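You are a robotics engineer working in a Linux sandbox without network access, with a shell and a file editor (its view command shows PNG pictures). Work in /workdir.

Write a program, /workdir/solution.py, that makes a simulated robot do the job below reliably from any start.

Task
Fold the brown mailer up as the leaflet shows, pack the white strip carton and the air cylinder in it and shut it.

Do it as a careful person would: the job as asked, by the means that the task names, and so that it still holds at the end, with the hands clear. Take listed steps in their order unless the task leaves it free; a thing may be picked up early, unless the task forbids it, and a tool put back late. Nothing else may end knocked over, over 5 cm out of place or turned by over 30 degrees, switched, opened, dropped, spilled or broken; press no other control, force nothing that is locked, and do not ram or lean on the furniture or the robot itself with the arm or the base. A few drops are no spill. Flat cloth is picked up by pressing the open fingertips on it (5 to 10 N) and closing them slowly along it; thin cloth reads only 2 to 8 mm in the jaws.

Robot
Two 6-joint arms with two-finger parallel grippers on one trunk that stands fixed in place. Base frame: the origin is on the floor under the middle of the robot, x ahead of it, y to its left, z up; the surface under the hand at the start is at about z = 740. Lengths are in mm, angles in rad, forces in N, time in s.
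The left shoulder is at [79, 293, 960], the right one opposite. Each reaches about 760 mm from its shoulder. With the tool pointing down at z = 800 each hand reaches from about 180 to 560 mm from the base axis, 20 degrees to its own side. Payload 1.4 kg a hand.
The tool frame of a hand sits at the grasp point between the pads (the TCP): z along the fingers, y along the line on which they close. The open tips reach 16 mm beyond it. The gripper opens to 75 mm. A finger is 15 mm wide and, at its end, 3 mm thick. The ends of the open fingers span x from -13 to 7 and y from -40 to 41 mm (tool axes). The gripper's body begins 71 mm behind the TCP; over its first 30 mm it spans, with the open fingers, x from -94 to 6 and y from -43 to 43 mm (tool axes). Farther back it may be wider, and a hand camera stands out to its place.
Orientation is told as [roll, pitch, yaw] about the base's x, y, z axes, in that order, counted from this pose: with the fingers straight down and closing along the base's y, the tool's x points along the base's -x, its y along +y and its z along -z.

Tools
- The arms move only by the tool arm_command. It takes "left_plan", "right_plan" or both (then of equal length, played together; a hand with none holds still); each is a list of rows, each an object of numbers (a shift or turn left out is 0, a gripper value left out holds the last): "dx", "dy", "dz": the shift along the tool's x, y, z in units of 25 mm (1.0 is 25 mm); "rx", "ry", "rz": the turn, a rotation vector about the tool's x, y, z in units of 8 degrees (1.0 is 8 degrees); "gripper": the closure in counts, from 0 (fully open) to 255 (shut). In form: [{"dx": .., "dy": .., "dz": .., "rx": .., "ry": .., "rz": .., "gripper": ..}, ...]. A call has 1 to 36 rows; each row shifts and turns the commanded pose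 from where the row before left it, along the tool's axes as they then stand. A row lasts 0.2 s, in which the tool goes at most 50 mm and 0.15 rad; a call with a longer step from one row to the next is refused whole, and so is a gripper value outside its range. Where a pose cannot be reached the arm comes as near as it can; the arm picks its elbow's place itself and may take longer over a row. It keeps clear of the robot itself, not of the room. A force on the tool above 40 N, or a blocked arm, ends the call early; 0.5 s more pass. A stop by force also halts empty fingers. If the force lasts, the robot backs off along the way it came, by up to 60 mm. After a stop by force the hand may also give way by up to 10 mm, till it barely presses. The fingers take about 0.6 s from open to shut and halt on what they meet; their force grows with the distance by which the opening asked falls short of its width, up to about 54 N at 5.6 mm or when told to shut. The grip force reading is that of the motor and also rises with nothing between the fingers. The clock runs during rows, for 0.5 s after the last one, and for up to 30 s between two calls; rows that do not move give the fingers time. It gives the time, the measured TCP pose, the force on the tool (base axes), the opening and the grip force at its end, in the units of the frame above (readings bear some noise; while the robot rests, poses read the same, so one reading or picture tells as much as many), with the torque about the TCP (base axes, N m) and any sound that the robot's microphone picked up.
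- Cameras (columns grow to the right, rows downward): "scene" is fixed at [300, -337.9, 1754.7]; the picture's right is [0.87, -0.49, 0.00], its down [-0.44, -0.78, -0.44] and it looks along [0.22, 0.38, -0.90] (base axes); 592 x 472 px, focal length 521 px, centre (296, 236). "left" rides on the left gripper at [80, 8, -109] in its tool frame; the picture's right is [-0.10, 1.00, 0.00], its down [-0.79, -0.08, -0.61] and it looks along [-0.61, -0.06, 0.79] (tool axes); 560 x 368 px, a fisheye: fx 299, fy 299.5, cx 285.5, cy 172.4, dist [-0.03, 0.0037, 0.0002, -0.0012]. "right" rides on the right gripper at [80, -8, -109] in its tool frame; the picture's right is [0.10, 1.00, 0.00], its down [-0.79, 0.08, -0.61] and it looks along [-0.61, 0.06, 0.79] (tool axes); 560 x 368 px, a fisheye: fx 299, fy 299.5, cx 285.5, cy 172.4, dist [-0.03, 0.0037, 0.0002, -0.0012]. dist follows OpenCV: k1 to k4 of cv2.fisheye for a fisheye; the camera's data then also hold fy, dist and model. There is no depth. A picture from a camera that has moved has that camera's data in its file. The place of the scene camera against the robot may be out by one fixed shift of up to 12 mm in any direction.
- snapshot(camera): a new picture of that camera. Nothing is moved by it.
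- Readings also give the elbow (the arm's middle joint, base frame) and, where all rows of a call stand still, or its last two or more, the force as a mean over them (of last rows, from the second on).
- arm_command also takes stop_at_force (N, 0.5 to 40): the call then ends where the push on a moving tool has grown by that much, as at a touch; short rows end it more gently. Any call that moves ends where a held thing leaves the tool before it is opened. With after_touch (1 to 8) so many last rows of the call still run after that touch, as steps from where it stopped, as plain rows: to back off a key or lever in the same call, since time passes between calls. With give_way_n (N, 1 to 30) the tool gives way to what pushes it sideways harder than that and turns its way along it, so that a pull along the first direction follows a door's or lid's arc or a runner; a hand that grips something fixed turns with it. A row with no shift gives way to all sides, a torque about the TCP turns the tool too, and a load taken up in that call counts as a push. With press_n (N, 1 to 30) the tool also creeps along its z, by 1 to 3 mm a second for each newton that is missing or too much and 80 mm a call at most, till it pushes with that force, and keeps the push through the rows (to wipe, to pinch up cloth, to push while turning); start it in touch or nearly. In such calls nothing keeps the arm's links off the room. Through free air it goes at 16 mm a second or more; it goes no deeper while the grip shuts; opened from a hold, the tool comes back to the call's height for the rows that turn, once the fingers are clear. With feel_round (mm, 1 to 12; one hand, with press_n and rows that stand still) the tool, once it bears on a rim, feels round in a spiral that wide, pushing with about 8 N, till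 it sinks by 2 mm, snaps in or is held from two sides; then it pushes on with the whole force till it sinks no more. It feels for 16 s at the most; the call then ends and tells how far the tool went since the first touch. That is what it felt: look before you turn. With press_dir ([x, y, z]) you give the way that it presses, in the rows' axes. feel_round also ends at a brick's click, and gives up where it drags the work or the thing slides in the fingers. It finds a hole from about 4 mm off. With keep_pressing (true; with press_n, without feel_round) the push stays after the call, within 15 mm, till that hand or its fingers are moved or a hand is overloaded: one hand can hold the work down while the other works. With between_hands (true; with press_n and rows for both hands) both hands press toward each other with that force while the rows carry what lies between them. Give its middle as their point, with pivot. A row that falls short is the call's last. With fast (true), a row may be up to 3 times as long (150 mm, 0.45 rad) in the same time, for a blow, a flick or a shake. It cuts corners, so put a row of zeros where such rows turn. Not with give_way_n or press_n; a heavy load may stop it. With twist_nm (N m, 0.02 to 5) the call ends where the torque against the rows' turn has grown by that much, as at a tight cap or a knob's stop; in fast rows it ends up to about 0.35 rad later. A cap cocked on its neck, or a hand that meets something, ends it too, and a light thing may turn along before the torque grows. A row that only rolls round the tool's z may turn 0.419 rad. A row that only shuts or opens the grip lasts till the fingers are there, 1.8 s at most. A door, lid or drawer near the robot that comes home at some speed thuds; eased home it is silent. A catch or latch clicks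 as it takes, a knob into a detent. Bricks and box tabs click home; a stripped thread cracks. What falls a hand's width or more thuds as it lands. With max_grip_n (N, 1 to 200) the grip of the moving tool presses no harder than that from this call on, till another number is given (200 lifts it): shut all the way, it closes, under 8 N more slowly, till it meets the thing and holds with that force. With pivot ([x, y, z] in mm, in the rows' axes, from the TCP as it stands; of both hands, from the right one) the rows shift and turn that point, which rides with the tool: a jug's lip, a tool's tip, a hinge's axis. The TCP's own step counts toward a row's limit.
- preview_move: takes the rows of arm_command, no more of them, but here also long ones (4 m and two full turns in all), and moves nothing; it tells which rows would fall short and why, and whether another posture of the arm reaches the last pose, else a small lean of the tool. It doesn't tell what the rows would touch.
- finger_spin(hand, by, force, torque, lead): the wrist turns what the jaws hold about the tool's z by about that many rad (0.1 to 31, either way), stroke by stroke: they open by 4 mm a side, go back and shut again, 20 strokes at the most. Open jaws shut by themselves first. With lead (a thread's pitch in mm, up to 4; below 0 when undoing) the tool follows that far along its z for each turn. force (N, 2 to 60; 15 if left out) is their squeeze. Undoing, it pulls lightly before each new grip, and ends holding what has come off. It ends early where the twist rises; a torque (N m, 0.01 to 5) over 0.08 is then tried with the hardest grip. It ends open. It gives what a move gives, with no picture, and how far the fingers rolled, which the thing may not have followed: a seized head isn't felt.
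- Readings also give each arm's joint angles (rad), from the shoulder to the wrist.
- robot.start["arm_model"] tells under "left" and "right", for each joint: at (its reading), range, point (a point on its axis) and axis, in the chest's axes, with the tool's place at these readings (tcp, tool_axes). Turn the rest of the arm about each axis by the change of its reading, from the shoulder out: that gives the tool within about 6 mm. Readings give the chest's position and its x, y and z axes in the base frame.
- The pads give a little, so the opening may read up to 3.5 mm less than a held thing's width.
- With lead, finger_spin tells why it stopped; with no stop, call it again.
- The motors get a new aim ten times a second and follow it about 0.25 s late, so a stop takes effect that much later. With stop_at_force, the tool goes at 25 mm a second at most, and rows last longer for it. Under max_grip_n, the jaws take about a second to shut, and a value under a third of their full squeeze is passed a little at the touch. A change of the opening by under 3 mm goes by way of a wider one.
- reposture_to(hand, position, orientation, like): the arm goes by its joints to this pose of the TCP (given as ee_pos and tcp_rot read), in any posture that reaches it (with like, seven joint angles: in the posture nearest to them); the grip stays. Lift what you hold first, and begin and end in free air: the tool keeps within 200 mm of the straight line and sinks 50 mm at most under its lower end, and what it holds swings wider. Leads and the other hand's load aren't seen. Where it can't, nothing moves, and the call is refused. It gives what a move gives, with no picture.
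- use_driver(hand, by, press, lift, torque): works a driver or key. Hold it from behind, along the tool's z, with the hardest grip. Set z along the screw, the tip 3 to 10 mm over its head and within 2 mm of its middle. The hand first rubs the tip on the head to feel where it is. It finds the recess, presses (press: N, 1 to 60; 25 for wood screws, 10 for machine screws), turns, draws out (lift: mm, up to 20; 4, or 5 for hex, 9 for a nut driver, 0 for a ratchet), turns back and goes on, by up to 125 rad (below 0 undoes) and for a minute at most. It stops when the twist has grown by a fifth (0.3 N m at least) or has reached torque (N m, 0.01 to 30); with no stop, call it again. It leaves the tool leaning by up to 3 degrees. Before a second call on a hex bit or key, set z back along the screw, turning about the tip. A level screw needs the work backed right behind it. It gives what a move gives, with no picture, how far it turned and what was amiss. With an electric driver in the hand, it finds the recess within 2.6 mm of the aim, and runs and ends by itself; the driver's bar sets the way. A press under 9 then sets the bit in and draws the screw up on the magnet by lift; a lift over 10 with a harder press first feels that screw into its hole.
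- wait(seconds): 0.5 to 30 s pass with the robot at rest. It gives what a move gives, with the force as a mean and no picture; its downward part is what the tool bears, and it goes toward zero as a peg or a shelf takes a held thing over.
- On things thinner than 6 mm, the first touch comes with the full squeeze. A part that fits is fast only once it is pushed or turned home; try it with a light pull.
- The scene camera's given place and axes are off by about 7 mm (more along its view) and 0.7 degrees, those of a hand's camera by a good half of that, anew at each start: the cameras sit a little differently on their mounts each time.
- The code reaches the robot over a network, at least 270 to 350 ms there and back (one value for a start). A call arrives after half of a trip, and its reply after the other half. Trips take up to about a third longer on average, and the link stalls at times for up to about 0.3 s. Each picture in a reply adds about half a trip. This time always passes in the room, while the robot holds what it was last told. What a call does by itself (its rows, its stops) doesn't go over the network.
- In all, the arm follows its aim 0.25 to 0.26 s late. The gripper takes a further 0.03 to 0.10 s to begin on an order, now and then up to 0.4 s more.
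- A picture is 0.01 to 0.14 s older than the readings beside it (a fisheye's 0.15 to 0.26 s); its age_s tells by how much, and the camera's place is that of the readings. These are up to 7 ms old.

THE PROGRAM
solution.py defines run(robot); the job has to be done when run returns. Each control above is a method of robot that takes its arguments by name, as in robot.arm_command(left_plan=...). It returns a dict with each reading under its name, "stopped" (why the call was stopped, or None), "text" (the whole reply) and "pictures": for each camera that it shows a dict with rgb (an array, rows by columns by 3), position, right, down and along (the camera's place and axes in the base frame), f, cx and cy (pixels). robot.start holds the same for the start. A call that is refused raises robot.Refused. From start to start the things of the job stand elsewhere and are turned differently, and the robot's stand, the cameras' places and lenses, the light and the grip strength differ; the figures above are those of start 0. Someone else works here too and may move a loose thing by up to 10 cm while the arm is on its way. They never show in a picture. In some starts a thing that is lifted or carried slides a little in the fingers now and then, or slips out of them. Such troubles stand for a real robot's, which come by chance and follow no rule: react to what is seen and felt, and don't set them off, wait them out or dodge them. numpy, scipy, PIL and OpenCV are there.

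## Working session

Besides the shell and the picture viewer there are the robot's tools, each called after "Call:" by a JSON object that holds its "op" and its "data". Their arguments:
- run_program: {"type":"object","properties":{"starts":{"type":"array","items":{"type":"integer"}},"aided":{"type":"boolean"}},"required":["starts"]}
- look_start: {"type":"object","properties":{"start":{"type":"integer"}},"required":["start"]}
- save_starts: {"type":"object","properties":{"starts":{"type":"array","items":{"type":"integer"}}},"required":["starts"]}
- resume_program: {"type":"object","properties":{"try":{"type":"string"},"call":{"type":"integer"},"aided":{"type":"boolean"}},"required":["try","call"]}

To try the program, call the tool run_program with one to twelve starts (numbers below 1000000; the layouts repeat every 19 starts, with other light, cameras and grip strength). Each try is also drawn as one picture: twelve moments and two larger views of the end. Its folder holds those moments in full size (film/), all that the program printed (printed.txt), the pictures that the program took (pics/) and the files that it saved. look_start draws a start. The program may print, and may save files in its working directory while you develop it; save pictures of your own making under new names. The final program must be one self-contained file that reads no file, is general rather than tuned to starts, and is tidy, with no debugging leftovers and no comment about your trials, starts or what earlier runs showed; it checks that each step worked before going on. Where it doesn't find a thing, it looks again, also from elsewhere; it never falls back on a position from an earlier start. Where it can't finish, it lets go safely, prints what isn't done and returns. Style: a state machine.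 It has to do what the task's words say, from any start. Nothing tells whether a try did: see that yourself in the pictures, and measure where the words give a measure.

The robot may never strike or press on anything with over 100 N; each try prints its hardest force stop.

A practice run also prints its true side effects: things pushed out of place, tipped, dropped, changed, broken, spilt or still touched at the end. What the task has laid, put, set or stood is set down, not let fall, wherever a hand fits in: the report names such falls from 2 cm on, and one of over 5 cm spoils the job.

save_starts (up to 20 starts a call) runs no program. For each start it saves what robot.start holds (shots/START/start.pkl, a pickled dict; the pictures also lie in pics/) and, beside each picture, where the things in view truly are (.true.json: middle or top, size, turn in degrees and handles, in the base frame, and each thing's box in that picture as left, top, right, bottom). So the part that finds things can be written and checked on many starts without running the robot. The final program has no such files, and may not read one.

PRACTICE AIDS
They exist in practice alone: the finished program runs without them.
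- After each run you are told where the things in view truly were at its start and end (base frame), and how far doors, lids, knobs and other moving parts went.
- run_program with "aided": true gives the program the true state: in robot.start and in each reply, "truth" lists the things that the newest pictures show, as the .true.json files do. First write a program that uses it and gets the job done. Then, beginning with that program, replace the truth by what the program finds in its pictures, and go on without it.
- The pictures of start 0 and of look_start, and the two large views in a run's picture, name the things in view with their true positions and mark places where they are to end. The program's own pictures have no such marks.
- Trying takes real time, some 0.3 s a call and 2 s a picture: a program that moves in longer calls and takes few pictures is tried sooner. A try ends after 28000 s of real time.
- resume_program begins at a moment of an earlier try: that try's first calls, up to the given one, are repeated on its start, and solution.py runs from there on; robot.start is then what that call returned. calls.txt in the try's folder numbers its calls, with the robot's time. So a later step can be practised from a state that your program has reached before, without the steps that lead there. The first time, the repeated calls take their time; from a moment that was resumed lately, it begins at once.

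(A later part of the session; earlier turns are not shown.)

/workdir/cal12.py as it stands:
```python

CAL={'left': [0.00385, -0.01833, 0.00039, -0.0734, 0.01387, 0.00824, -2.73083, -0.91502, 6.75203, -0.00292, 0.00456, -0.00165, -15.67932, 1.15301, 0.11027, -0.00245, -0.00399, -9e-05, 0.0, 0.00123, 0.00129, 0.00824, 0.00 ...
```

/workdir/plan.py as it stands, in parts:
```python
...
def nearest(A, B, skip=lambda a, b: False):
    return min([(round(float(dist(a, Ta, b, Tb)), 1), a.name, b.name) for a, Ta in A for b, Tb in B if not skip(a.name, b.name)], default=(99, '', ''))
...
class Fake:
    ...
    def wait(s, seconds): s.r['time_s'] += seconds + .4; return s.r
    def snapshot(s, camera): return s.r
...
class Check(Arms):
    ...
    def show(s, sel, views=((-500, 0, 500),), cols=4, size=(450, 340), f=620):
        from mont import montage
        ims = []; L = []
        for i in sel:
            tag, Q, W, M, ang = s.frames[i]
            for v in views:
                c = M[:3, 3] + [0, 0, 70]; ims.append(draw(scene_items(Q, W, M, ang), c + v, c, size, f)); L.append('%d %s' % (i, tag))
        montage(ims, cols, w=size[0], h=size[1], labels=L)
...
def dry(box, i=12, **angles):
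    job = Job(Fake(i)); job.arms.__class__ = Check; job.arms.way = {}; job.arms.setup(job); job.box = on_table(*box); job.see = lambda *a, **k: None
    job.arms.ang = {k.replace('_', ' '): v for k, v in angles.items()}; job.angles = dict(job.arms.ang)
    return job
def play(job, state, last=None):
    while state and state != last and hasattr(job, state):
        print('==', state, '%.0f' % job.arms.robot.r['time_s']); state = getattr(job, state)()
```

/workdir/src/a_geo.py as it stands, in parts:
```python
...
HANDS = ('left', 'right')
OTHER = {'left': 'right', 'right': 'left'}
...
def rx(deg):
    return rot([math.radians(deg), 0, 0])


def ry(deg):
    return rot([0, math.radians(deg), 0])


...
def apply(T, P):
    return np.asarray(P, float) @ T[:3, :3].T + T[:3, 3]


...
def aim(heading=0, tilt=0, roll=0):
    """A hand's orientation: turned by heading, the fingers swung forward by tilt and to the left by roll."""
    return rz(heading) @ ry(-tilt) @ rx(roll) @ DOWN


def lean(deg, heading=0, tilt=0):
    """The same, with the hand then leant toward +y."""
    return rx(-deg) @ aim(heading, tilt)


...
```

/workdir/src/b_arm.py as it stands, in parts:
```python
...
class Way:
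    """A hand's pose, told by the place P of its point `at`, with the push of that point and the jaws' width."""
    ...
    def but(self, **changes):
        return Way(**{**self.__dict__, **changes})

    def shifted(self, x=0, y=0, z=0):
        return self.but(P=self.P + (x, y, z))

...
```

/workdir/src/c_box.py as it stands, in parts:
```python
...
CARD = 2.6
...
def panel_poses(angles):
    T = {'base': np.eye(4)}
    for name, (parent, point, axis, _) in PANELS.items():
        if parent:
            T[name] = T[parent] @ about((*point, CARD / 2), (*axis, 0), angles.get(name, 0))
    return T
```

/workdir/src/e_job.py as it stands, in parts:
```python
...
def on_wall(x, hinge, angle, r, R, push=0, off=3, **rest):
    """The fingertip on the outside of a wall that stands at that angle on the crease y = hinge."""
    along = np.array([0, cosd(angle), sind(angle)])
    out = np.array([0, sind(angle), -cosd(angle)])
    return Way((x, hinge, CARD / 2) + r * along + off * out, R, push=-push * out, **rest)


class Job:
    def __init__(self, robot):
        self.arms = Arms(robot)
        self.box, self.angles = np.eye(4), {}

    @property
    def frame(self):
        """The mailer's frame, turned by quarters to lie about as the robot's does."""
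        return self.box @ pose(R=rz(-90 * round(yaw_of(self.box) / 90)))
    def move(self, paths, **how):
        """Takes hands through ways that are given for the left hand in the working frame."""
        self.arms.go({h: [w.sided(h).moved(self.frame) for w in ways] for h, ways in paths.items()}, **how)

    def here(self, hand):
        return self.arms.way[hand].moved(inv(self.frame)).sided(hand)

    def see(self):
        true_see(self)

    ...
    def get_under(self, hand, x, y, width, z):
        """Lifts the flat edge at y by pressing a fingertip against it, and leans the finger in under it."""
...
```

```bash
cd /workdir; cat src/dev.py plan.py p1.py mont.py lib0.py; cat src/cal12.py | head -20
```

```text
# ---- development harness
import pickle, glob, sys, traceback
SHORT = {'front wall':'front','back wall':'back','left outer wall':'left outer','left wall top':'left top','left inner wall':'left inner','right outer wall':'right outer','right wall top':'right top','right inner wall':'right inner','left lid wing':'left wing','right lid wing':'right wing','tuck flap':'flap','lid flap':'flap'}
ABBR = {'front':'F','back':'B','left front ear':'LFe','right front ear':'RFe','left back ear':'LBe','right back ear':'RBe','left outer':'Lo','left top':'Lt','left inner':'Li','right outer':'Ro','right top':'Rt','right inner':'Ri','left wing':'Lw','right wing':'Rw'}
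def true_state(r):
    """(pose or None, angles, tilt)"""
    A = {}; M = None; tilt = None; src = []; dst = []
    for t in r.get('truth', []):
        n = t['name'][13:]; n = SHORT.get(n, n)
        if 'now' in t and t['name'].startswith('brown'):
            A[n] = t['now']
            p = {'front': (-59, 0), 'back': (59, 0), 'left outer': (0, 103.4), 'right outer': (0, -103.4)}.get(n)
            if p: src.append(p); dst.append(t['pivot'][:2])
        if t['name'] == 'brown mailer':
            M = pose((t['centre'][0], t['centre'][1], 740), rz(t['yaw'] + 90)); tilt = (t['tilt'], t['centre'][2] - 741); src.append((0, 0)); dst.append(t['centre'][:2])
    if M is not None and len(src) >= 4:
        s, d = np.array(src, float) @ [1, 1j], np.array(dst, float) @ [1, 1j]
        w = ((d - d.mean()) * np.conj(s - s.mean())).sum(); w /= abs(w); c = d.mean() - w * s.mean()
        M = on_table(c.real, c.imag, np.degrees(np.angle(w)))
    return M, A, tilt
def state_text(M, A, tilt=None):
    o = [] if M is None else ['M(%.0f,%.0f,%.1f%s)' % (M[0, 3], M[1, 3], yaw_of(M), ' t%g z%g' % tilt if tilt and any(tilt) else '')]
    return ' '.join(o + ['%s=%.0f' % (ABBR.get(n, n), a) for n, a in sorted(A.items()) if abs(a) >= .5])
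class Spy:
    def __init__(s, robot, n=0):
        s.robot, s.start, s.n, s.log, s.job, s.last = robot, robot.start, n, [('start', robot.start, None)], None, ''
        s.Refused = robot.Refused
    def __getattr__(s, name):
        def call(**k):
            s.n += 1
            r = getattr(s.robot, name)(**k); j = s.job
            f = sys._getframe(1)
            while f.f_back and f.f_code.co_name in ('go', 'move', 'act', 'wait', 'picture', '<dictcomp>', '<listcomp>'): f = f.f_back
            tag = '%s:%d' % (f.f_code.co_name[:9], f.f_lineno - f.f_code.co_firstlineno)
            s.log.append((('snap ' if name == 'snapshot' else 'go ') + '%d %s' % (s.n, tag), {**j.arms.reading, **{a: v for a, v in r.items() if a != 'text'}}, dict(box=j.box.copy(), angles=dict(j.angles), asked=dict(j.arms.asked), err={h: j.arms.model[h].error.copy() for h in HANDS})))
            v = lambda x, d=0: '(' + ','.join('%.*f' % (d, a) for a in x) + ')'
            o = []
            for h in HANDS:
                if h + '_plan' in k:
                    w = j.arms.way[h]; T = j.arms.model[h].tool(np.array(r[h + '_joint angles'])[JOINTS]); B = inv(j.box)
                    o.append(h[0] + v(apply(B, w.P)) + 'd' + v(apply(B @ T, w.at) - apply(B, w.P)) + 'F' + v(B[:3, :3] @ r[h + '_force']) + 'w%.0f' % r[h + '_width'])
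            if name == 'reposture_to': o.append(k['hand'] + v(np.array(r[k['hand'] + '_ee_pos']) - k['position'], 1) + ' t=%.1f' % r['time_s'])
            if name == 'snapshot': o.append('#%d %s' % (sum(l[0].startswith('snap') for l in s.log) - 1, k['camera']))
            st = true_state(r); st = (state_text(st[0], {}, st[2]), state_text(None, st[1])); parts = [st[0]] * bool(st[0]) + st[1].split()
            new = [p for p in parts if p not in s.last]; s.last = parts if parts else s.last
            extra = ['%s: %s' % (a, b) for a, b in r.items() if ('out of reach' in a or 'sound' in a or 'hear' in a or a == 'stopped') and b]
            print(s.n, tag, *o, *new, *extra)
            return r
        return call
def true_see(job):
    r = job.arms.robot.snapshot(camera='scene')
    M, A, _ = true_state(r)
    job.box = M; job.angles.update(A)
    print('   see', state_text(M, job.angles))
def run(robot):
    import __main__
    n = 0
    if RESUME:
        d, n = glob.glob('/workdir/runs/%03d_*' % RESUME[0])[0], RESUME[1]
        saved = pickle.load(open(d + '/ck_%d.pkl' % n, 'rb'))
    spy = Spy(robot, n)
    if RESUME:
        spy.start = saved['start']; job = Job(spy); spy.job = job
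        job.arms.way = {h: Way(**w) for h, w in saved['way'].items()}; job.arms.q = saved['q']; job.arms.asked = saved['asked']; job.arms.reading = {**saved['reading'], **robot.start}
        for h in HANDS: job.arms.model[h].error = saved['err'][h]
        job.__dict__.update(saved['job']); state = FIRST or saved['state']
        if 'eyes' in saved: job.eyes.__dict__.update(saved['eyes'])
    else:
        job = Job(spy); spy.job = job; state = FIRST or 'survey'
        if CAL:
            for h in HANDS: job.arms.model[h].error = np.array(CAL[h]); job.arms.sync(h)
    seen = []
    first = {k: v for k, v in spy.start.items() if k != 'text'}
    def mark(state):
        a = job.arms
        ck = dict(state=state, start=first, way={h: w.__dict__ for h, w in a.way.items()}, q=a.q, asked=a.asked, reading=a.reading, err={h: a.model[h].error for h in HANDS}, job={k: v for k, v in job.__dict__.items() if k not in ('arms', 'eyes')})
        if hasattr(job, 'eyes'): ck['eyes'] = {k: v for k, v in job.eyes.__dict__.items() if k != 'arms'}
        pickle.dump(ck, open('ck_%d.pkl' % spy.n, 'wb'))
        print('==', spy.n, state, 't=%.0f' % a.reading['time_s'])
    try:
        if RESUME: job.see()
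        while state:
            mark(state)
            seen.append(state)
            if state == LAST or seen.count(state) > 5: break
            state = getattr(job, state)()
    except Exception:
        print(traceback.format_exc()[-700:])
    finally:
        pickle.dump(spy.log, open('log.pkl', 'wb'))
"""Offline geometry: hand, arm, body and box shapes, clearances and drawings."""
import glob, re, sys, pickle
from lib0 import truth, start
SRC = ''.join(open(f).read() for f in sorted(glob.glob('/workdir/src/[a-y]_*.py')))
exec(compile(re.sub(r'#@ (.*)', r'self.arms.hint(\1)', SRC), 'src', 'exec'))
from scipy.spatial import ConvexHull
np.set_printoptions(linewidth=200, suppress=True, precision=1)
def boxpts(x, y, z): return [(a, b, c) for a in x for b in y for c in z]
def cyl(a, b, r, n=10):
    a, b = np.array(a, float), np.array(b, float); d = unit(b - a); u = unit(np.cross(d, [.3, .5, .8])); v = np.cross(d, u)
    return [p + r * (math.cos(t) * u + math.sin(t) * v) for p in (a, b) for t in np.arange(n) * 2 * math.pi / n]
class Hull:
    def __init__(s, pts, name, step=6):
        s.name = name; s.V = np.array(pts, float); H = ConvexHull(s.V); s.eq = np.unique(H.equations.round(6), axis=0); s.tri = H.simplices; s.n = H.equations[:, :3]
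        E = {tuple(sorted((t[i], t[(i + 1) % 3]))) for t in H.simplices for i in range(3)}
        s.S = np.vstack([np.linspace(s.V[a], s.V[b], 2 + int(np.linalg.norm(s.V[a] - s.V[b]) / step)) for a, b in E])
        s.c = s.V.mean(0); s.r = np.linalg.norm(s.V - s.c, axis=1).max()
    def sd(s, P): return (P @ s.eq[:, :3].T + s.eq[:, 3]).max(1)
def dist(A, TA, B, TB, far=40):
    X = inv(TA) @ TB
    if np.linalg.norm(apply(X, B.c) - A.c) - A.r - B.r > far: return far
    return min(A.sd(apply(X, B.S)).min(), B.sd(apply(inv(X), A.S)).min(), far)
def sect(z, x0, t): return boxpts((x0, 6.5), (0, t), (z,))
F1 = sect(16, -8, 3) + sect(-4, -31, 7) + sect(-16, -46, 10.5)
F2 = sect(-16, -46, 10.5) + sect(-45, -84, 24) + sect(-56, -92, 26)
flip = lambda P: [(x, -y, z) for x, y, z in P]
FING = {1: [Hull(F1, 'tip+', 3), Hull(F2, 'finger+')], -1: [Hull(flip(F1), 'tip-', 3), Hull(flip(F2), 'finger-')]}
def handparts(s):
    return [Hull(boxpts((-94, 6), (-44, 44), (-82, -56)), 'body'), Hull(cyl((-45, 0, -82), (-45, 0, -190), 30), 'motor', 10),
            Hull(cyl((-15, 0, -120), (75, 8 * s, -120), 6), 'stalk'), Hull(boxpts((70, 96), (8 * s - 11, 8 * s + 11), (-130, -104)), 'cam')]
HAND = {'left': handparts(1), 'right': handparts(-1)}
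S12 = start(12)
MODEL = {h: Model(S12, h) for h in HANDS}
for h in HANDS: MODEL[h].error = np.zeros(24)
def link_poses(ch, q):
    R, t = np.eye(3), np.zeros(3); out = []
    for p, a, d in zip(ch.points, ch.axes, q - ch.q0):
        S = rot(a * d); t = t + R @ (p - S @ p); R = R @ S; out.append(pose(t, R))
    return out
def armparts(ch):
    p, a = ch.points, ch.axes; up = a[5]; c = p[5] + up * ((p[4] - p[5]) @ up); out = unit(p[4] - c)
    return [(1, Hull(cyl(p[1], p[2], 36), 'upper', 20)), (2, Hull(cyl(p[2] + [0, 0, 55], p[3], 32), 'fore', 20)),
            (3, Hull(cyl(p[3] - 36 * a[3], p[3] + 36 * a[3], 32), 'wrist', 12)), (3, Hull(cyl(p[4], p[4] + 56 * out, 30), 'yawmotor', 12)), (2, Hull(cyl(p[2] - 50 * a[2], p[2] + 50 * a[2], 45), 'elbow', 20))]
ARM = {h: armparts(MODEL[h].chain) for h in HANDS}
BODY = [Hull(boxpts((-40, 158), (-400, 400), (838, 868)), 'bar', 15)]
def parts(h, q, w):
    ch = MODEL[h].chain; T = ch.fk(q); L = link_poses(ch, q)
    return [(f, T @ pose((0, s * w / 2, 0))) for s in (1, -1) for f in FING[s]] + [(p, T) for p in HAND[h]] + [(p, L[j]) for j, p in ARM[h]]
PH = {n: Hull([(x, y, z) for x, y in v[3] for z in (0, CARD)], n, 5) for n, v in PANELS.items()}
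def boxparts(M, ang): return [(PH[n], M @ T) for n, T in panel_poses(ang).items()]
def nearest(A, B, skip=lambda a, b: False):
    return min([(round(float(dist(a, Ta, b, Tb)), 1), a.name, b.name) for a, Ta in A for b, Tb in B if not skip(a.name, b.name)], default=(99, '', ''))
def lowest(A, skip=('tip+', 'tip-')): return min((round(float(apply(T, a.V)[:, 2].min() - 740), 1), a.name) for a, T in A if a.name not in skip)
def draw(items, eye, target, size=(640, 480), f=900, im=None, proj=None):
    if proj is None:
        eye = np.array(eye, float); z = unit(np.array(target) - eye); x = unit(np.cross(z, [0, 0, 1]) if abs(z[2]) < .999 else [0, -1, 0]); C = inv(pose(eye, np.array([x, np.cross(z, x), z]).T))
        pic = dict(f=f, cx=size[0] / 2, cy=size[1] / 2)
    else: C, pic = proj
    col = np.full((size[1], size[0], 3), 235, np.uint8); zb = np.full((size[1], size[0]), 1e9)
    for (H, T), c in items:
        V = apply(C @ T, H.V)
        if V[:, 2].min() < 20: continue
        uv = lens(pic, V)
        for t, n in zip(H.tri, H.n):
            n = (C @ T)[:3, :3] @ n
            if n @ V[t[0]] > 0: continue
            x0, y0 = np.maximum(uv[t].min(0).astype(int), 0); x1, y1 = np.minimum(uv[t].max(0).astype(int) + 2, size)
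            if x1 <= x0 or y1 <= y0: continue
            m = np.zeros((y1 - y0, x1 - x0), np.uint8); cv2.fillConvexPoly(m, ((uv[t] - [x0, y0]) * 16).astype(np.int32), 1, 8, 4)
            ys, xs = np.nonzero(m); ys += y0; xs += x0
            if not len(ys): continue
            d = np.clip((n @ V[t[0]]) / (n[0] * (xs - pic['cx']) / pic['f'] + n[1] * (ys - pic['cy']) / pic['f'] + n[2] - 1e-9), V[t, 2].min(), V[t, 2].max())
            k = d < zb[ys, xs]; zb[ys[k], xs[k]] = d[k]; col[ys[k], xs[k]] = np.array(c) * (.55 + .45 * abs(n @ unit([.4, -.5, -.8])))
    return col


class Fake:
    """Ideal robot for dry runs."""
    Refused = Exception
    def __init__(s, i=12):
        s.start = dict(start(i)); s.r = dict(s.start); s.r['stopped'] = None
    def arm_command(s, **k): return s.r
    def wait(s, seconds): s.r['time_s'] += seconds + .4; return s.r
    def snapshot(s, camera): return s.r
def report(A, B, worst, extra=()):
    res = {'hands': nearest(A['left'], A['right'])}
    for h in HANDS:
        res[h[0] + '-bar'] = nearest([x for x in A[h] if x[0].name != 'upper'], [(BODY[0], np.eye(4))]); res[h[0] + '-tab'] = lowest(A[h])
        res[h[0] + '-box'] = nearest([x for x in A[h] if not x[0].name.startswith('tip')], B)
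        if extra: res[h[0] + '-obs'] = nearest(A[h], extra)
    for key, v in res.items():
        if key not in worst or v < worst[key]: worst[key] = v
LIM = {'hands': 25, 'bar': 25, 'tab': 7, 'box': 6, 'obs': 20}
def worst_text(worst): return ['%s=%.0f(%s)' % (k, v[0], '/'.join(v[1:])) for k, v in worst.items() if v[0] < LIM[k.split('-')[-1]]]
def scene_items(Q, W, M, ang):
    return [(x, (205, 160, 105)) for x in boxparts(M, ang)] + [(x, (110, 130, 220)) for x in parts('left', Q['left'], W['left'])] + [(x, (110, 200, 130)) for x in parts('right', Q['right'], W['right'])]
class Check(Arms):
    def setup(s, job):
        s.job = job
        for h in HANDS: s.model[h].error = np.zeros(24); s.sync(h)
        s.ang = {}; s.next = None; s.w = {h: 75. for h in HANDS}; s.frames = []; s.boxM = None; s.nextM = None; s.quiet = False; s.obs = []; s.miss = {}
    def hint(s, M=None, **a): s.next = {**(s.next or s.ang), **{k.replace('_', ' '): v for k, v in a.items()}}; s.nextM = M
    def tool(s, h): return s.way[h].T if h in s.way else Arms.tool(s, h)
    def anchor(s): pass
    def width(s, h): return s.w[h]
    def missed(s, h, miss):
        if miss[0] > 1.5: s.miss[h] = max(s.miss.get(h, 0), round(miss[0]))
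    def go(s, paths, step=35, turn=0.12, rest=0, **o):
        f = sys._getframe(1)
        while f.f_code.co_name in ('move',): f = f.f_back
        tag = '%s:%d' % (f.f_code.co_name[:9], f.f_lineno - f.f_code.co_firstlineno)
        s.miss = {}; P = s.rows(paths, step, turn)
        n = max(len(p) for p in P.values()); a0 = s.ang; a1 = s.next or a0; s.next = None
        M0 = s.job.box; M1 = s.nextM if s.nextM is not None else M0; s.nextM = None
        worst = {}; qs = {h: [s.q[h]] for h in P}
        for k in range(n):
            for h, p in P.items():
                s.way[h], s.q[h], s.asked[h] = p[k]; qs[h].append(s.q[h])
                if s.way[h].width is not None: s.w[h] = s.way[h].width
            f = (k + 1) / n; ang = {x: a0.get(x, 0) + f * (a1[x] - a0.get(x, 0)) for x in a1}; M = blend(M0, M1, f)
            if s.quiet or (k % 2 and k < n - 1): continue
            report({h: parts(h, s.q[h], s.w[h]) for h in HANDS}, boxparts(M, ang), worst, s.obs)
        s.ang = a1; s.robot.r['time_s'] += (n + rest) * .2 + .9
        s.frames.append((tag, dict(s.q), dict(s.w), M1, a1))
        if s.quiet: return
        out = worst_text(worst) + ['MISS %s %d' % x for x in s.miss.items()]
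        for h in P:
            c = s.model[h].chain; Q = np.array(qs[h]); m = np.minimum(Q - c.lo, c.hi - Q).min(0)
            if m.min() < .2: out.append('%s-q%d=%.2f' % (h[0], m.argmin() + 1, m.min()))
            if np.abs(np.diff(Q, axis=0)).max() > .3: out.append('%s-jump=%.2f' % (h[0], np.abs(np.diff(Q, axis=0)).max()))
        if out or VERBOSE: print('%2d %5.1f %-12s' % (len(s.frames) - 1, s.robot.r['time_s'], tag), *out)
    def show(s, sel, views=((-500, 0, 500),), cols=4, size=(450, 340), f=620):
        from mont import montage
        ims = []; L = []
        for i in sel:
            tag, Q, W, M, ang = s.frames[i]
            for v in views:
                c = M[:3, 3] + [0, 0, 70]; ims.append(draw(scene_items(Q, W, M, ang), c + v, c, size, f)); L.append('%d %s' % (i, tag))
        montage(ims, cols, w=size[0], h=size[1], labels=L)
VERBOSE = False
def dry(box, i=12, **angles):
    job = Job(Fake(i)); job.arms.__class__ = Check; job.arms.way = {}; job.arms.setup(job); job.box = on_table(*box); job.see = lambda *a, **k: None
    job.arms.ang = {k.replace('_', ' '): v for k, v in angles.items()}; job.angles = dict(job.arms.ang)
    return job
def play(job, state, last=None):
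    while state and state != last and hasattr(job, state):
        print('==', state, '%.0f' % job.arms.robot.r['time_s']); state = getattr(job, state)()
from plan import *
j=dry((295,-13,2)); play(j,'turn_blank')
import sys,pickle,cv2,numpy as np,glob,os
def load(run):
    d=sorted(glob.glob(f'runs/{int(run):03d}_*'))[0]
    f=glob.glob(d+'/**/log.pkl',recursive=True)[0]
    return pickle.load(open(f,'rb'))
def pics(log):
    return [(tag,c,p,r) for tag,r,_ in log if tag.startswith('snap') for c,p in r['pictures'].items()]
def montage(ims,cols=3,out='pics/m.png',w=560,h=400,labels=None):
    T=[]
    for i,a in enumerate(ims):
        s=min(w/a.shape[1],h/a.shape[0]); a=cv2.resize(a,None,fx=s,fy=s,interpolation=cv2.INTER_CUBIC if s>1 else cv2.INTER_AREA)
        t=np.zeros((h,w,3),np.uint8); t[:a.shape[0],:a.shape[1]]=a[:h,:w]
        if labels: cv2.putText(t,labels[i],(3,14),0,0.5,(255,255,0),1,cv2.LINE_AA)
        T.append(t)
    while len(T)%cols: T.append(np.zeros_like(T[0]))
    cv2.imwrite(out,np.vstack([np.hstack(T[k:k+cols]) for k in range(0,len(T),cols)])[...,::-1])
if __name__=='__main__':
    P=pics(load(sys.argv[1])); sel=eval('list(range(len(P)))['+sys.argv[2]+']') if ':' in sys.argv[2] else eval('['+sys.argv[2]+']')
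    cols=int(sys.argv[3]) if len(sys.argv)>3 else 3
    w=int(sys.argv[4]) if len(sys.argv)>4 else 560
    print(len(P))
    montage([P[i][2]['rgb'] for i in sel],cols,labels=[f'{i} {P[i][1]} {P[i][0][5:]}' for i in sel],w=w,h=int(w*368/560))
import json,pickle,numpy as np, cv2
def truth(i):
    T={}
    for c in ['scene','left','right']:
        for t in json.load(open(f'shots/{i}/pics/000_{c}.true.json'))['things']: T[t['name']]=t
    return T
def start(i): return pickle.load(open(f'shots/{i}/start.pkl','rb'))
def project(p,P):
    P=np.asarray(P,float); d=P-np.array(p['position'])
    x=d@np.array(p['right']);y=d@np.array(p['down']);z=d@np.array(p['along'])
    if p.get('model')=='fisheye':
        r=np.hypot(x,y); th=np.arctan2(r,z); k=p['dist']; t2=th*th
        td=th*(1+t2*(k[0]+t2*(k[1]+t2*(k[2]+t2*k[3]))))
        s=td/np.maximum(r,1e-9)
        return np.stack([p['cx']+p['f']*x*s,p['cy']+p['fy']*y*s],-1)
    return np.stack([p['cx']+p['f']*x/z,p['cy']+p['f']*y/z],-1)cat: src/cal12.py: No such file or directory
```

```bash
cd /workdir; cat vis0.py; cat old/t6.py; cat old/e1.py; ls old runs; cat cal12.py
```

```text
from kin import *
def lens(p, P):
    """Pixels of points given in the camera's own axes."""
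    x, y, z = P[..., 0], P[..., 1], P[..., 2]
    if p.get('model') == 'fisheye':
        r = np.hypot(x, y); th = np.arctan2(r, z); k = p['dist']; t2 = th * th
        s = th * (1 + t2 * (k[0] + t2 * (k[1] + t2 * (k[2] + t2 * k[3])))) / np.maximum(r, 1e-9)
        return np.stack([p['cx'] + p['f'] * x * s, p['cy'] + p['fy'] * y * s], -1)
    return np.stack([p['cx'] + p['f'] * x / z, p['cy'] + p['f'] * y / z], -1)
def cam_pose(p):
    u, _, vt = np.linalg.svd(np.array([p['right'], p['down'], p['along']]).T)
    return pose(p['position'], u @ vt)
def sample(im, uv):
    uv = uv.astype(np.float32)
    return cv2.remap(im, uv[..., 0], uv[..., 1], cv2.INTER_LINEAR, borderMode=cv2.BORDER_CONSTANT, borderValue=0)
HALF=[(-121.5,10),(-121.5,100),(-119,100),(-119,132),(-106,155),(-65,155),(-63,152),(-63,100),(-59,100),(-59,166.4),(-54,166.4),(-54,235),(54,235),(54,166.4),(59,166.4),(59,100),(63,100),(63,152),(65,155),(106,155),(119,132),(119,100),(122,100),(122,92),(126,92),(129,106),(140,122),(156,135),(174,145),(211,145),(229,92),(237,92),(237,88),(275,88),(288,83),(293,70),(293,0)]
def outline(step=6):
    P=[];N=[]
    for a,b in zip(HALF,HALF[1:]):
        a=np.array(a,float);b=np.array(b,float);L=np.linalg.norm(b-a)
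        if L<12 or (a[0]==b[0] and abs(a[0]) in(59,63)): continue
        n=int(L/step); d=(b-a)/L
        for k in range(n):
            q=a+d*L*(k+.5)/n
            if q[1]>230 and 17<abs(q[0])<45: continue
            for s in(1,-1): P.append([q[0],s*q[1],0]); N.append([-d[1],s*d[0],0])
    return np.array(P),np.array(N)
OP,ON=outline()
def edges(p,X,rad):
    """X: blank in camera"""
    im=p['rgb'].astype(np.float32)
    eye=inv(X)[:3,3]
    P=OP.copy(); P[:,2]=np.where(((eye-P)*ON).sum(1)>0,0.0,2.5)
    uv=lens(p,apply(X,P)); t=lens(p,apply(X,P+np.cross(ON,[0,0,1])))-uv
    n=np.stack([t[:,1],-t[:,0]],1); n/=np.linalg.norm(n,axis=1)[:,None]
    n*=np.sign(((lens(p,apply(X,P+ON))-uv)*n).sum(1))[:,None]
    s=np.arange(-rad-4,rad+4.01,.5)
    prof=sample(im,uv[:,None]+n[:,None]*s[None,:,None])
    br=np.log((prof[...,0]+8)/(prof[...,2]+8)); lum=prof.mean(-1)
    k=6
    ker=np.r_[np.ones(k),0,-np.ones(k)]/k
    g=ndimage.correlate1d(br,ker,axis=1); g[:,:8]=0; g[:,-8:]=0
    j=np.clip(g.argmax(1),8,len(s)-9); i=np.arange(len(P))
    ok=(g[i,j]>0.2)&(lum[i,j+8]>0.95*lum[i,j-8])&(lum[i,j-8]>40)
    # sub-pixel on blue channel
    B=prof[...,2]; w=np.arange(-6,7); seg=B[i[:,None],j[:,None]+w]
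    d=np.clip(np.diff(seg,axis=1),0,None)**2; off=(d*(w[:-1]+.5)).sum(1)/(d.sum(1)+1e-6)
    e=uv+n*(s[j]+off*.5)[:,None]
    return P[ok],e[ok],n[ok]
def fit(p,X,rads=(30,20,10,5,3)):
    for rad in rads:
        P,e,n=edges(p,X,rad)
        f=lambda v:np.r_[((lens(p,apply(twist(v)@X,P))-e)*n).sum(1),v[:3]/50,v[3:]/.3]
        o=least_squares(f,np.zeros(6),loss='cauchy',f_scale=max(.6,rad/5),x_scale=[1,1,1,.005,.005,.005])
        X=twist(o.x)@X
    return X,o.fun[:-6],(P,e,n)

def find_tip(p, uv):
    """The end of the dark finger that is expected near pixel uv."""
    k = 4
    x0, y0 = int(uv[0]) - 28, int(uv[1]) - 24
    g = cv2.resize(p['rgb'][y0:y0 + 60, x0:x0 + 56].astype(np.float32).max(-1), None, fx=k, fy=k, interpolation=cv2.INTER_CUBIC)
    dark = np.percentile(g[-8 * k:], 10)
    light = np.percentile(g[:30 * k], 20)
    if light < dark * 1.5 + 15:
        return None
    for _ in range(2):
        lab, n = ndimage.label(g < (dark + light) / 2)
        if n == 0:
            return None
        ys, xs = np.nonzero(lab == np.bincount(lab[-1][lab[-1] > 0], minlength=1).argmax())
        top = ys.min()
        near = ys < top + 3 * k
        x = xs[near].mean()
        if top < 5 * k or np.ptp(xs[near]) > 10 * k:
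            return None
        light = np.median(g[top - 4 * k:top - 2 * k, max(0, int(x) - 3 * k):int(x) + 3 * k])
    return np.array([x0 + (x + .5) / k - .5, y0 + top / k - .5])
from vis0 import *
from mont import *
exec(open('mot0.py').read()); exec(open('arm1.py').read())
np.set_printoptions(linewidth=200,suppress=True)
log=load(3); s=log[0][1]; M=mailer_frame(s)
res=pickle.load(open('cal3.pkl','rb')); out={}
for h in('left','right'):
    m=Model(s,h); D=[]
    for c,p,r,X,(Q,e,n) in res:
        if c!=h: continue
        q=np.array(r[h+'_joint angles'])[JOINTS]
        f=lambda v:((lens(p,apply(twist(v)@X,Q))-e)*n).sum(1)
        J=np.array([(f(np.eye(6)[k]*1e-4)-f(np.zeros(6)))/1e-4 for k in range(6)]).T
        cov=np.linalg.inv(J.T@J)*1.0+np.diag([.5,.5,.5,.002,.002,.002])**2
        D.append((q,m.load(q),X,np.linalg.cholesky(np.linalg.inv(cov)).T))
        if len(D)==1: p0=p; tips=np.array([find_tip(p,u) for u in lens(p,apply(inv(m.cam0),TIPS))])
    def F(u):
        e=ERR_MEAN+u*ERR_SIGMA; o=[u,(lens(p0,apply(inv(m.cam(e)),TIPS))-tips).ravel()*3]
        for q,g,X,L in D:
            E=inv(m.tool(q,e,g)@m.cam(e))@M@inv(X); o.append(L@np.r_[E[:3,3],rotvec(E[:3,:3])])
        return np.concatenate(o)
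    o=least_squares(F,np.zeros(24)); m.err=ERR_MEAN+o.x*ERR_SIGMA; print(o.cost,o.x.round(1))
    out[h]=m.err.round(5).tolist()
    T=pose([400,0,760],DOWN); q,miss=m.solve(T,D[0][0]); print(miss,gap(m.tool(q),T))
open('cal12.py','w').write('\nCAL=%r\n'%out)

def run(robot):
    b = Bot(robot)
    M = mailer_frame(robot.start)
    C = {h: Chain(robot.start['arm_model'][h], np.array(robot.start['chest position'])) for h in ('left', 'right')}
    park = {'left': pose([280, 330, 950], DOWN), 'right': pose([280, -330, 950], DOWN)}
    b.go(left=park['left'], right=park['right'])
    b.snap('scene')
    L = [(360,60,900,0,0,0),(360,60,820,0,0,0),(300,120,820,-45,0,0),(300,60,820,-90,0,0),(300,80,800,-90,30,0),(300,120,800,-90,55,0),
         (300,120,820,-45,0,35),(400,80,820,-45,0,-30),(430,100,820,-100,20,0),(440,0,830,-45,20,0),(330,-60,830,-45,20,0),(260,0,830,-20,0,0),(330,80,830,45,0,0),(360,60,900,0,0,0)]
    for h, s in (('left', 1), ('right', -1)):
        for x, y, z, yaw, tilt, roll in L:
            T = pose([x, s * y, z], rz(s * yaw) @ ry(-tilt) @ rx(s * roll) @ DOWN)
            q, e = C[h].ik(T, np.array(b.r[h + '_joint angles'])[JOINTS])
            if e[0] > 1:
                print('skip', h, x, y, z, yaw, tilt, roll); continue
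            b.go(**{h: T}, hold=2)
            b.snap(h, 'cal')
        b.go(**{h: park[h]})
    # look at the other gripper
    b.go(left=pose([330, 120, 900], rz(-90) @ ry(-50) @ DOWN), right=pose([330, -50, 830], DOWN), hold=2)
    b.snap('left', 'side'); b.snap('scene')
    b.go(right=pose([330, -50, 830], rz(90) @ DOWN), hold=2)
    b.snap('left', 'front')
    b.go(right=pose([330, -50, 830], rz(90) @ DOWN), hold=4, grip={'right': 255})
    b.snap('left', 'front shut'); b.snap('right', 'shut')
    b.go(right=pose([330, -50, 830], rz(0) @ DOWN), hold=2)
    b.snap('left', 'side shut')
    b.save()
old:
bot1.py
cal3.pkl
dry.py
e1.py
e10.py
e11.py
e12.py
e13.py
e14.py
e2.py
e3.py
e4.py
e5.py
e6.py
e7.py
e8.py
e9.py
mk.sh
p1.py
ph.py
plan.py
prof.py
rect.py
t1.py
t10.py
t2.py
t3.py
t3b.py
t4.py
t5.py
t6.py
t7.py
t8.py
t9.py

runs:
002_start0
003_start12
004_start12
005_start12
006_start12
007_start12
008_start12
009_start12
010_start12
011_start12
012_start12
013_start12
014_start12
015_start12
016_start12
017_start12
018_start12
019_start12
020_start12
021_start12
022_start12
023_start12
024_start12
025_start12
026_start12

CAL={'left': [0.00385, -0.01833, 0.00039, -0.0734, 0.01387, 0.00824, -2.73083, -0.91502, 6.75203, -0.00292, 0.00456, -0.00165, -15.67932, 1.15301, 0.11027, -0.00245, -0.00399, -9e-05, 0.0, 0.00123, 0.00129, 0.00824, 0.00089, 0.0001], 'right': [-0.00173, -0.00726, 0.00357, -0.08402, -0.01617, 0.08636, -4.60955, -1.1414, 7.225, -0.00352, 0.00409, -0.00171, -16.3786, -4.95799, 0.18522, -0.00843, -0.01298, -4e-05, 0.0, 0.00114, 0.00052, 0.00955, 0.00068, 0.00014]}
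```

View /workdir/start0/pics/000_scene.png

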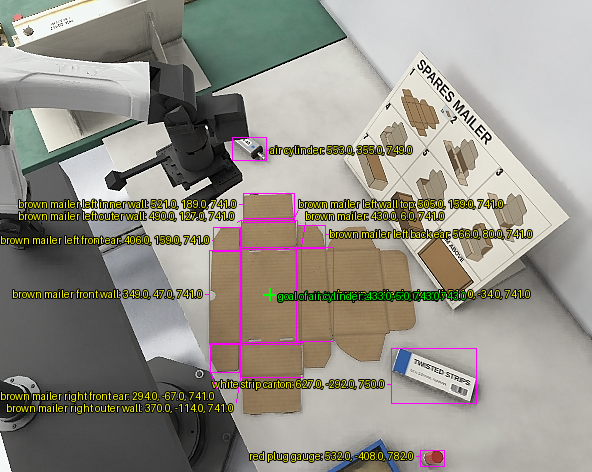

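```bash
cd /workdir; python3 - <<'E'
import re
s=open('src/a_geo.py').read()
s=s.replace('''def lean(deg, heading=0, tilt=0):
    """The same, with the hand then leant toward +y."""
    return rx(-deg) @ aim(heading, tilt)''','''def lean(deg, heading=0, tilt=0, back=0):
    """The same, with the hand then leant back toward -x and out toward +y."""
    return rx(-deg) @ ry(-back) @ aim(heading, tilt)''')
open('src/a_geo.py','w').write(s)
s=open('src/e_job.py').read()
s=s.replace('''class Job:''','''def on_panel(name, point, angles, R, push=0, off=3, **rest):
    """The fingertip on the outside of a panel, at a point that is told as the blank lies flat."""
    T = panel_poses(angles)[name]
    return Way(apply(T, (*point, -off)), R, push=push * T[:3, 2], **rest)


class Job:''')
s+='''
    def rise(self, hand):
        """Takes a hand out of the box and to its own side."""
        now = self.here(hand).but(push=(0, 0, 0))
        return [now, now.but(P=(now.P[0] - 10, now.P[1] + 15, max(95, now.P[2]))), Way((-40, 200, 130), lean(20, 0, 15))]

    def hold(self, hand):
        """Pins the base to the table."""
        way = Way((-14, 20, CARD), lean(32, 0, 25), (6.5, 3, 16), width=0)
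        self.move({hand: [way.but(P=(-30, 150, 110)), way.but(P=(-20, 40, 90)), way.shifted(z=14)]})
        self.move({hand: [way, way.but(push=(0, 0, -18))]}, step=5)

    def front_ear(self, hand):
        at = lambda a, out, heading, back, f, off=4: on_panel('left front ear', (-83, 142), {**self.angles, 'left front ear': a}, lean(out, heading, 0, back), f, off, width=0)
        first = at(0, 10, 62, 22, 0, 18)
        self.move({hand: [first.shifted(z=70), first]})
        #@ **{hand + ' front ear': 70}
        self.move({hand: [at(0, 10, 62, 22, 0), at(35, 15, 55, 18, 1), at(70, 22, 35, 12, 2)]}, step=9)
        #@ **{hand + ' front ear': 140}
        self.move({hand: [at(95, 28, 15, 5, 2.5), at(120, 30, 0, 0, 3), at(140, 30, 0, -5, 4.5)]}, step=9)
        self.arms.robot.snapshot(camera='scene')
        self.arms.wait(7)
        #@ **{hand + ' front ear': 83}
        self.move({hand: [at(110, 30, 0, 0, 1), at(83, 30, 0, 10, 0, 10), at(83, 30, 0, 10, 0, 60).shifted(z=10)]}, step=15)

    def back_ear(self, hand):
        at = lambda a, out, tilt, f, off=6: on_panel('left back ear', (86, 142), {**self.angles, 'left back ear': a}, lean(out, 0, tilt), f, off, width=0)
        first = at(0, 62, -8, 0, 20)
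        self.move({hand: [first.shifted(-60, 50, 15), first.shifted(0, 45, 10), first]})
        #@ **{hand + ' back ear': 70}
        self.move({hand: [at(0, 62, -8, 0), at(35, 62, 0, 1), at(70, 62, 12, 2)]}, step=9)
        #@ **{hand + ' back ear': 140}
        self.move({hand: [at(95, 62, 24, 2.5), at(120, 60, 34, 3), at(140, 58, 38, 4.5)]}, step=9)
        self.arms.robot.snapshot(camera='scene')
        self.arms.wait(7)
        #@ **{hand + ' back ear': 83}
        self.move({hand: [at(110, 60, 30, 1), at(83, 55, 20, 0, 12), at(83, 45, 15, 0, 60).shifted(-20, 0, 15)]}, step=15)

    def ears(self):
        for hand in ('right', 'left'):
            self.move({h: self.rise(h) for h in HANDS})
            self.hold(OTHER[hand])
            self.front_ear(hand)
            self.back_ear(hand)
            self.see()
        return 'side_walls'

    def side_wall(self, hand):
        x = -6
        self.move({hand: [Way((x, 240, 50), lean(14), width=0), Way((x, 245, 14), lean(14, 6), (6.5, -3, 16))]}, rest=1)
        #@ **{hand + ' outer': 9, hand + ' top': 5, hand + ' inner': 5}
        self.get_under(hand, x, 234.7, 0, 12)
        #@ **{hand + ' outer': 27, hand + ' top': 8, hand + ' inner': 8}
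        self.move({hand: [Way((x, 215, 33), lean(64, -8, -12), push=(0, -1, 0)), Way((x, 190, 31), lean(69), push=(0, -1, 0)), Way((x, 160, 30), lean(69), push=(0, -1.5, 0))]}, step=8, turn=.08)
        self.arms.robot.snapshot(camera='scene')
        #@ **{hand + ' outer': 75, hand + ' top': 3, hand + ' inner': 3}
        self.move({hand: [on_wall(x, 103.4, a, r, lean(l), f) for a, r, l, f in ((40, 50, 70, 2), (58, 48, 73, 2.5), (75, 45, 78, 3))]}, step=8)
        self.arms.robot.snapshot(camera='scene')
        roll = lambda out, tilt, width, z, *push: Way((x, 105.5, z), lean(out, 0, tilt), (0, width / 2, 16), (0, *push), width)
        #@ **{hand + ' outer': 90, hand + ' top': 8, hand + ' inner': 8}
        self.move({hand: [roll(82, 5, 50, 42, -3.5, 0).shifted(y=10), roll(82, 8, 50, 42, -4, 0)]}, step=6)
        self.arms.robot.snapshot(camera='scene')
        #@ **{hand + ' top': 38, hand + ' inner': 36}
        self.move({hand: [roll(60, 18, 50, 42, -4, -1), roll(40, 25, 50, 42, -3.5, -2)]}, turn=.08)
        self.arms.robot.snapshot(camera='scene')
        #@ **{hand + ' top': 66, hand + ' inner': 64}
        self.move({hand: [roll(20, 28, 50, 40, -3, -2.5), roll(2, 28, 48, 34, -2.5, -3)]}, turn=.08)
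        self.arms.robot.snapshot(camera='scene')
        #@ **{hand + ' top': 90, hand + ' inner': 90}
        self.move({hand: [roll(0, 28, w, z, -2.5, f) for w, z, f in ((40, 30, -3), (32, 27, -2.5), (24, 25, -2), (16, 25, -1), (8, 25, 0))]}, max_grip_n=200)
        self.arms.robot.snapshot(camera='scene')
        self.move({hand: [roll(0, 28, 8, 25, -1, 0).but(width=3)]}, rest=3)
        self.move({hand: [roll(0, 28, 8, 25, 0, 0).but(width=28)]}, rest=2)
        self.move({hand: [roll(0, 28, 8, 90, 0, 0).shifted(x=-10).but(width=28)]})

    def side_walls(self):
        self.side_wall('left')
        self.see()
        self.move({h: self.rise(h) for h in HANDS})
        self.hold('left')
        self.side_wall('right')
        self.move({h: self.rise(h) for h in HANDS})
        self.see()
        return 'pack'
'''
open('src/e_job.py','w').write(s)
s=open('plan.py').read()
s=s.replace("        if extra:","        res[h[0] + '-tip'] = nearest([x for x in A[h] if x[0].name.startswith('tip')], [b for b in B if b[0].name != 'base'])\n        if extra:")
s=s.replace("'obs': 20}","'obs': 20, 'tip': -1}")
open('plan.py','w').write(s)
E
cat > p1.py <<'E'
from plan import *
j=dry((370,0,0),front=83,back=83); play(j,'ears')
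pickle.dump(j.arms.frames,open('/tmp/fr.pkl','wb'))
E
time python3 p1.py
```

```text
== ears 0
 0   3.5 ears:2       l-q4=0.14
 3  12.0 front_ear:3  r-bar=19(cam/bar)
 4  14.5 front_ear:5  r-bar=24(cam/bar) r-box=5(finger+/right front ear)
 5  17.2 front_ear:7  r-box=-2(body/right wing) r-tip=-1(tip+/right front ear)
 6  27.1 front_ear:11 r-box=-3(body/right wing)
 9  35.0 back_ear:7   r-box=-0(finger+/right front ear)
10  44.9 back_ear:11  r-box=5(finger+/right front ear) r-jump=0.30
12  51.3 hold:3       r-box=3(body/right front ear)
13  53.8 hold:4       r-box=-3(body/right front ear)
14  56.9 front_ear:3  l-bar=19(cam/bar) r-box=-3(body/right front ear)
15  59.4 front_ear:5  l-bar=24(cam/bar) l-box=5(finger-/left front ear) r-box=-3(body/right front ear)
16  62.1 front_ear:7  l-box=-2(body/left wing) l-tip=-1(tip-/left front ear) r-box=-3(body/right front ear)
17  72.0 front_ear:11 l-box=-3(body/left wing) r-box=-3(body/right front ear)
18  74.9 back_ear:3   r-box=-3(body/right front ear)
19  77.4 back_ear:5   r-box=-3(body/right front ear)
20  79.9 back_ear:7   l-box=-0(finger-/left front ear) r-box=-3(body/right front ear)
21  89.8 back_ear:11  l-box=5(finger-/left front ear) r-box=-3(body/right front ear) l-jump=0.30
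== side_walls 90
22  92.3 side_wall:2  r-box=-3(body/right front ear)
23  93.8 get_under:4  r-box=-3(body/right front ear)
24  95.3 get_under:5  l-box=5(finger-/left inner) r-box=-3(body/right front ear)
25  97.8 get_under:6  l-box=2(finger-/left inner) r-box=-3(body/right front ear)
26 100.3 get_under:11 l-box=2(finger-/left inner) r-box=-3(body/right front ear) l-q4=0.19
27 102.2 get_under:12 l-box=2(finger-/left inner) l-tip=-3(tip-/left inner) r-box=-3(body/right front ear) l-q4=0.19
28 105.5 side_wall:6  l-box=-1(finger-/left inner) l-tip=-3(tip-/left inner) r-box=-3(body/right front ear)
29 107.8 side_wall:9  l-box=6(body/left inner) r-box=-3(body/right front ear) l-q5=0.17
30 109.9 side_wall:13 l-tip=-1(tip+/left front ear) r-box=-3(body/right front ear) l-q5=0.14
31 113.0 side_wall:16 l-tip=-2(tip+/left front ear) r-box=-3(body/right front ear) l-q5=0.19
32 115.7 side_wall:19 l-box=0(finger+/left front ear) l-tip=-2(tip+/left front ear) r-box=-3(body/right front ear)
33 117.6 side_wall:22 l-box=-2(finger-/left inner) l-tip=-2(tip+/left front ear) r-box=-3(body/right front ear)
34 119.3 side_wall:24 l-box=-5(finger-/left inner) l-tip=-5(tip-/left inner) r-box=-3(body/right front ear)
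35 120.8 side_wall:25 r-box=-3(body/right front ear)
36 122.1 side_wall:26 r-box=-3(body/right front ear)
37 125.6 side_wall:3  r-box=-3(body/right front ear)
38 128.5 hold:3       l-box=-2(body/left inner)
39 131.0 hold:4       l-box=-10(body/left inner)
40 133.1 side_wall:2  l-box=-10(body/left inner)
41 134.6 get_under:4  l-box=-10(body/left inner)
42 136.1 get_under:5  l-box=-10(body/left inner) r-box=5(finger+/right inner)
43 138.6 get_under:6  l-box=-10(body/left inner) r-box=2(finger+/right inner)
44 141.1 get_under:11 l-box=-10(body/left inner) r-box=2(finger+/right inner) r-q4=0.19
45 143.0 get_under:12 l-box=-10(body/left inner) r-box=2(finger+/right inner) r-tip=-3(tip+/right inner) r-q4=0.19
46 146.3 side_wall:6  l-box=-10(body/left inner) r-box=-1(finger+/right inner) r-tip=-3(tip+/right inner)
47 148.6 side_wall:9  l-box=-10(body/left inner) r-box=6(body/right inner) r-q5=0.17
48 150.7 side_wall:13 l-box=-10(body/left inner) r-tip=-1(tip-/right front ear) r-q5=0.14
49 153.8 side_wall:16 l-box=-10(body/left inner) r-tip=-2(tip+/right inner) r-q5=0.19
50 156.5 side_wall:19 l-box=-10(body/left inner) r-box=0(finger-/right front ear) r-tip=-2(tip-/right front ear)
51 158.4 side_wall:22 l-box=-10(body/left inner) r-box=-2(finger+/right inner) r-tip=-2(tip-/right front ear)
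52 160.1 side_wall:24 l-box=-10(body/left inner) r-box=-5(finger+/right inner) r-tip=-5(tip+/right inner)
53 161.6 side_wall:25 l-box=-10(body/left inner)
54 162.9 side_wall:26 l-box=-10(body/left inner)
55 166.4 side_wall:6  l-box=-10(body/left inner)
real	0m10.359s
user	0m9.985s
sys	0m0.444s
```

```bash
cd /workdir; python3 - <<'E'
s=open('src/e_job.py').read()
s=s.replace("Way((-14, 20, CARD), lean(32, 0, 25), (6.5, 3, 16), width=0)","Way((-14, 5, CARD), lean(22, 0, 25), (6.5, 3, 16), width=0)")
s=s.replace("at(0, 10, 62, 22, 0, 18)","at(0, 10, 68, 20, 0, 18)").replace("[at(0, 10, 62, 22, 0), at(35, 15, 55, 18, 1), at(70, 22, 35, 12, 2)]","[at(0, 10, 68, 20, 0), at(35, 15, 58, 18, 1), at(70, 25, 35, 16, 2)]")
s=s.replace("[at(95, 28, 15, 5, 2.5), at(120, 30, 0, 0, 3), at(140, 30, 0, -5, 4.5)]","[at(95, 32, 15, 18, 2.5), at(120, 38, 0, 18, 3), at(140, 42, 0, 16, 4.5)]")
s=s.replace("[at(110, 30, 0, 0, 1), at(83, 30, 0, 10, 0, 10), at(83, 30, 0, 10, 0, 60).shifted(z=10)]","[at(110, 40, 0, 18, 1), at(83, 40, 0, 18, 0, 10), at(83, 45, 0, 10, 0, 60).shifted(z=10)]")
s=s.replace("at(120, 60, 34, 3), at(140, 58, 38, 4.5)","at(120, 60, 30, 3), at(140, 60, 32, 4.5)")
open('src/e_job.py','w').write(s)
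E
cat >> p1.py <<'E'
j.arms.show([4,5,8,9,28,30,31,33],views=((-330,330,330),),cols=4,size=(400,330),f=560)
E
python3 p1.py | head -40
```

```text
== ears 0
 0   3.5 ears:2       l-q4=0.14
 4  14.7 front_ear:5  r-box=5(finger+/right front ear)
 5  17.2 front_ear:7  r-box=3(finger+/right front ear) r-tip=-1(tip+/right front ear)
 7  29.6 back_ear:3   r-jump=0.30
 9  34.6 back_ear:7   r-box=2(body/right wing)
10  44.5 back_ear:11  r-jump=0.30
15  59.4 front_ear:5  l-box=5(finger-/left front ear)
16  61.9 front_ear:7  l-box=3(finger-/left front ear) l-tip=-1(tip-/left front ear)
18  74.3 back_ear:3   l-jump=0.30
20  79.3 back_ear:7   l-box=2(body/left wing)
21  89.2 back_ear:11  l-jump=0.30
== side_walls 89
24  94.7 get_under:5  l-box=5(finger-/left inner)
25  97.2 get_under:6  l-box=2(finger-/left inner)
26  99.7 get_under:11 l-box=2(finger-/left inner) l-q4=0.19
27 101.6 get_under:12 l-box=2(finger-/left inner) l-tip=-3(tip-/left inner) l-q4=0.19
28 104.9 side_wall:6  l-box=-1(finger-/left inner) l-tip=-3(tip-/left inner)
29 107.2 side_wall:9  l-box=6(body/left inner) l-q5=0.17
30 109.3 side_wall:13 l-tip=-1(tip+/left front ear) l-q5=0.14
31 112.4 side_wall:16 l-tip=-2(tip+/left front ear) l-q5=0.19
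32 115.1 side_wall:19 hands=10(yawmotor/yawmotor) l-box=0(finger+/left front ear) l-tip=-2(tip+/left front ear)
33 117.0 side_wall:22 hands=8(yawmotor/yawmotor) l-box=-2(finger-/left inner) l-tip=-2(tip+/left front ear)
34 118.7 side_wall:24 hands=18(yawmotor/yawmotor) l-box=-5(finger-/left inner) l-tip=-5(tip-/left inner)
35 120.2 side_wall:25 hands=18(yawmotor/yawmotor)
42 135.5 get_under:5  r-box=5(finger+/right inner)
43 138.0 get_under:6  r-box=2(finger+/right inner)
44 140.5 get_under:11 r-box=2(finger+/right inner) r-q4=0.19
45 142.4 get_under:12 r-box=2(finger+/right inner) r-tip=-3(tip+/right inner) r-q4=0.19
46 145.7 side_wall:6  r-box=-1(finger+/right inner) r-tip=-3(tip+/right inner)
47 148.0 side_wall:9  r-box=6(body/right inner) r-q5=0.17
48 150.1 side_wall:13 r-tip=-1(tip-/right front ear) r-q5=0.14
49 153.2 side_wall:16 r-tip=-2(tip+/right inner) r-q5=0.19
50 155.9 side_wall:19 hands=10(yawmotor/yawmotor) r-box=0(finger-/right front ear) r-tip=-2(tip-/right front ear)
51 157.8 side_wall:22 hands=8(yawmotor/yawmotor) r-box=-2(finger+/right inner) r-tip=-2(tip-/right front ear)
52 159.5 side_wall:24 hands=18(yawmotor/yawmotor) r-box=-5(finger+/right inner) r-tip=-5(tip+/right inner)
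53 161.0 side_wall:25 hands=18(yawmotor/yawmotor)
```

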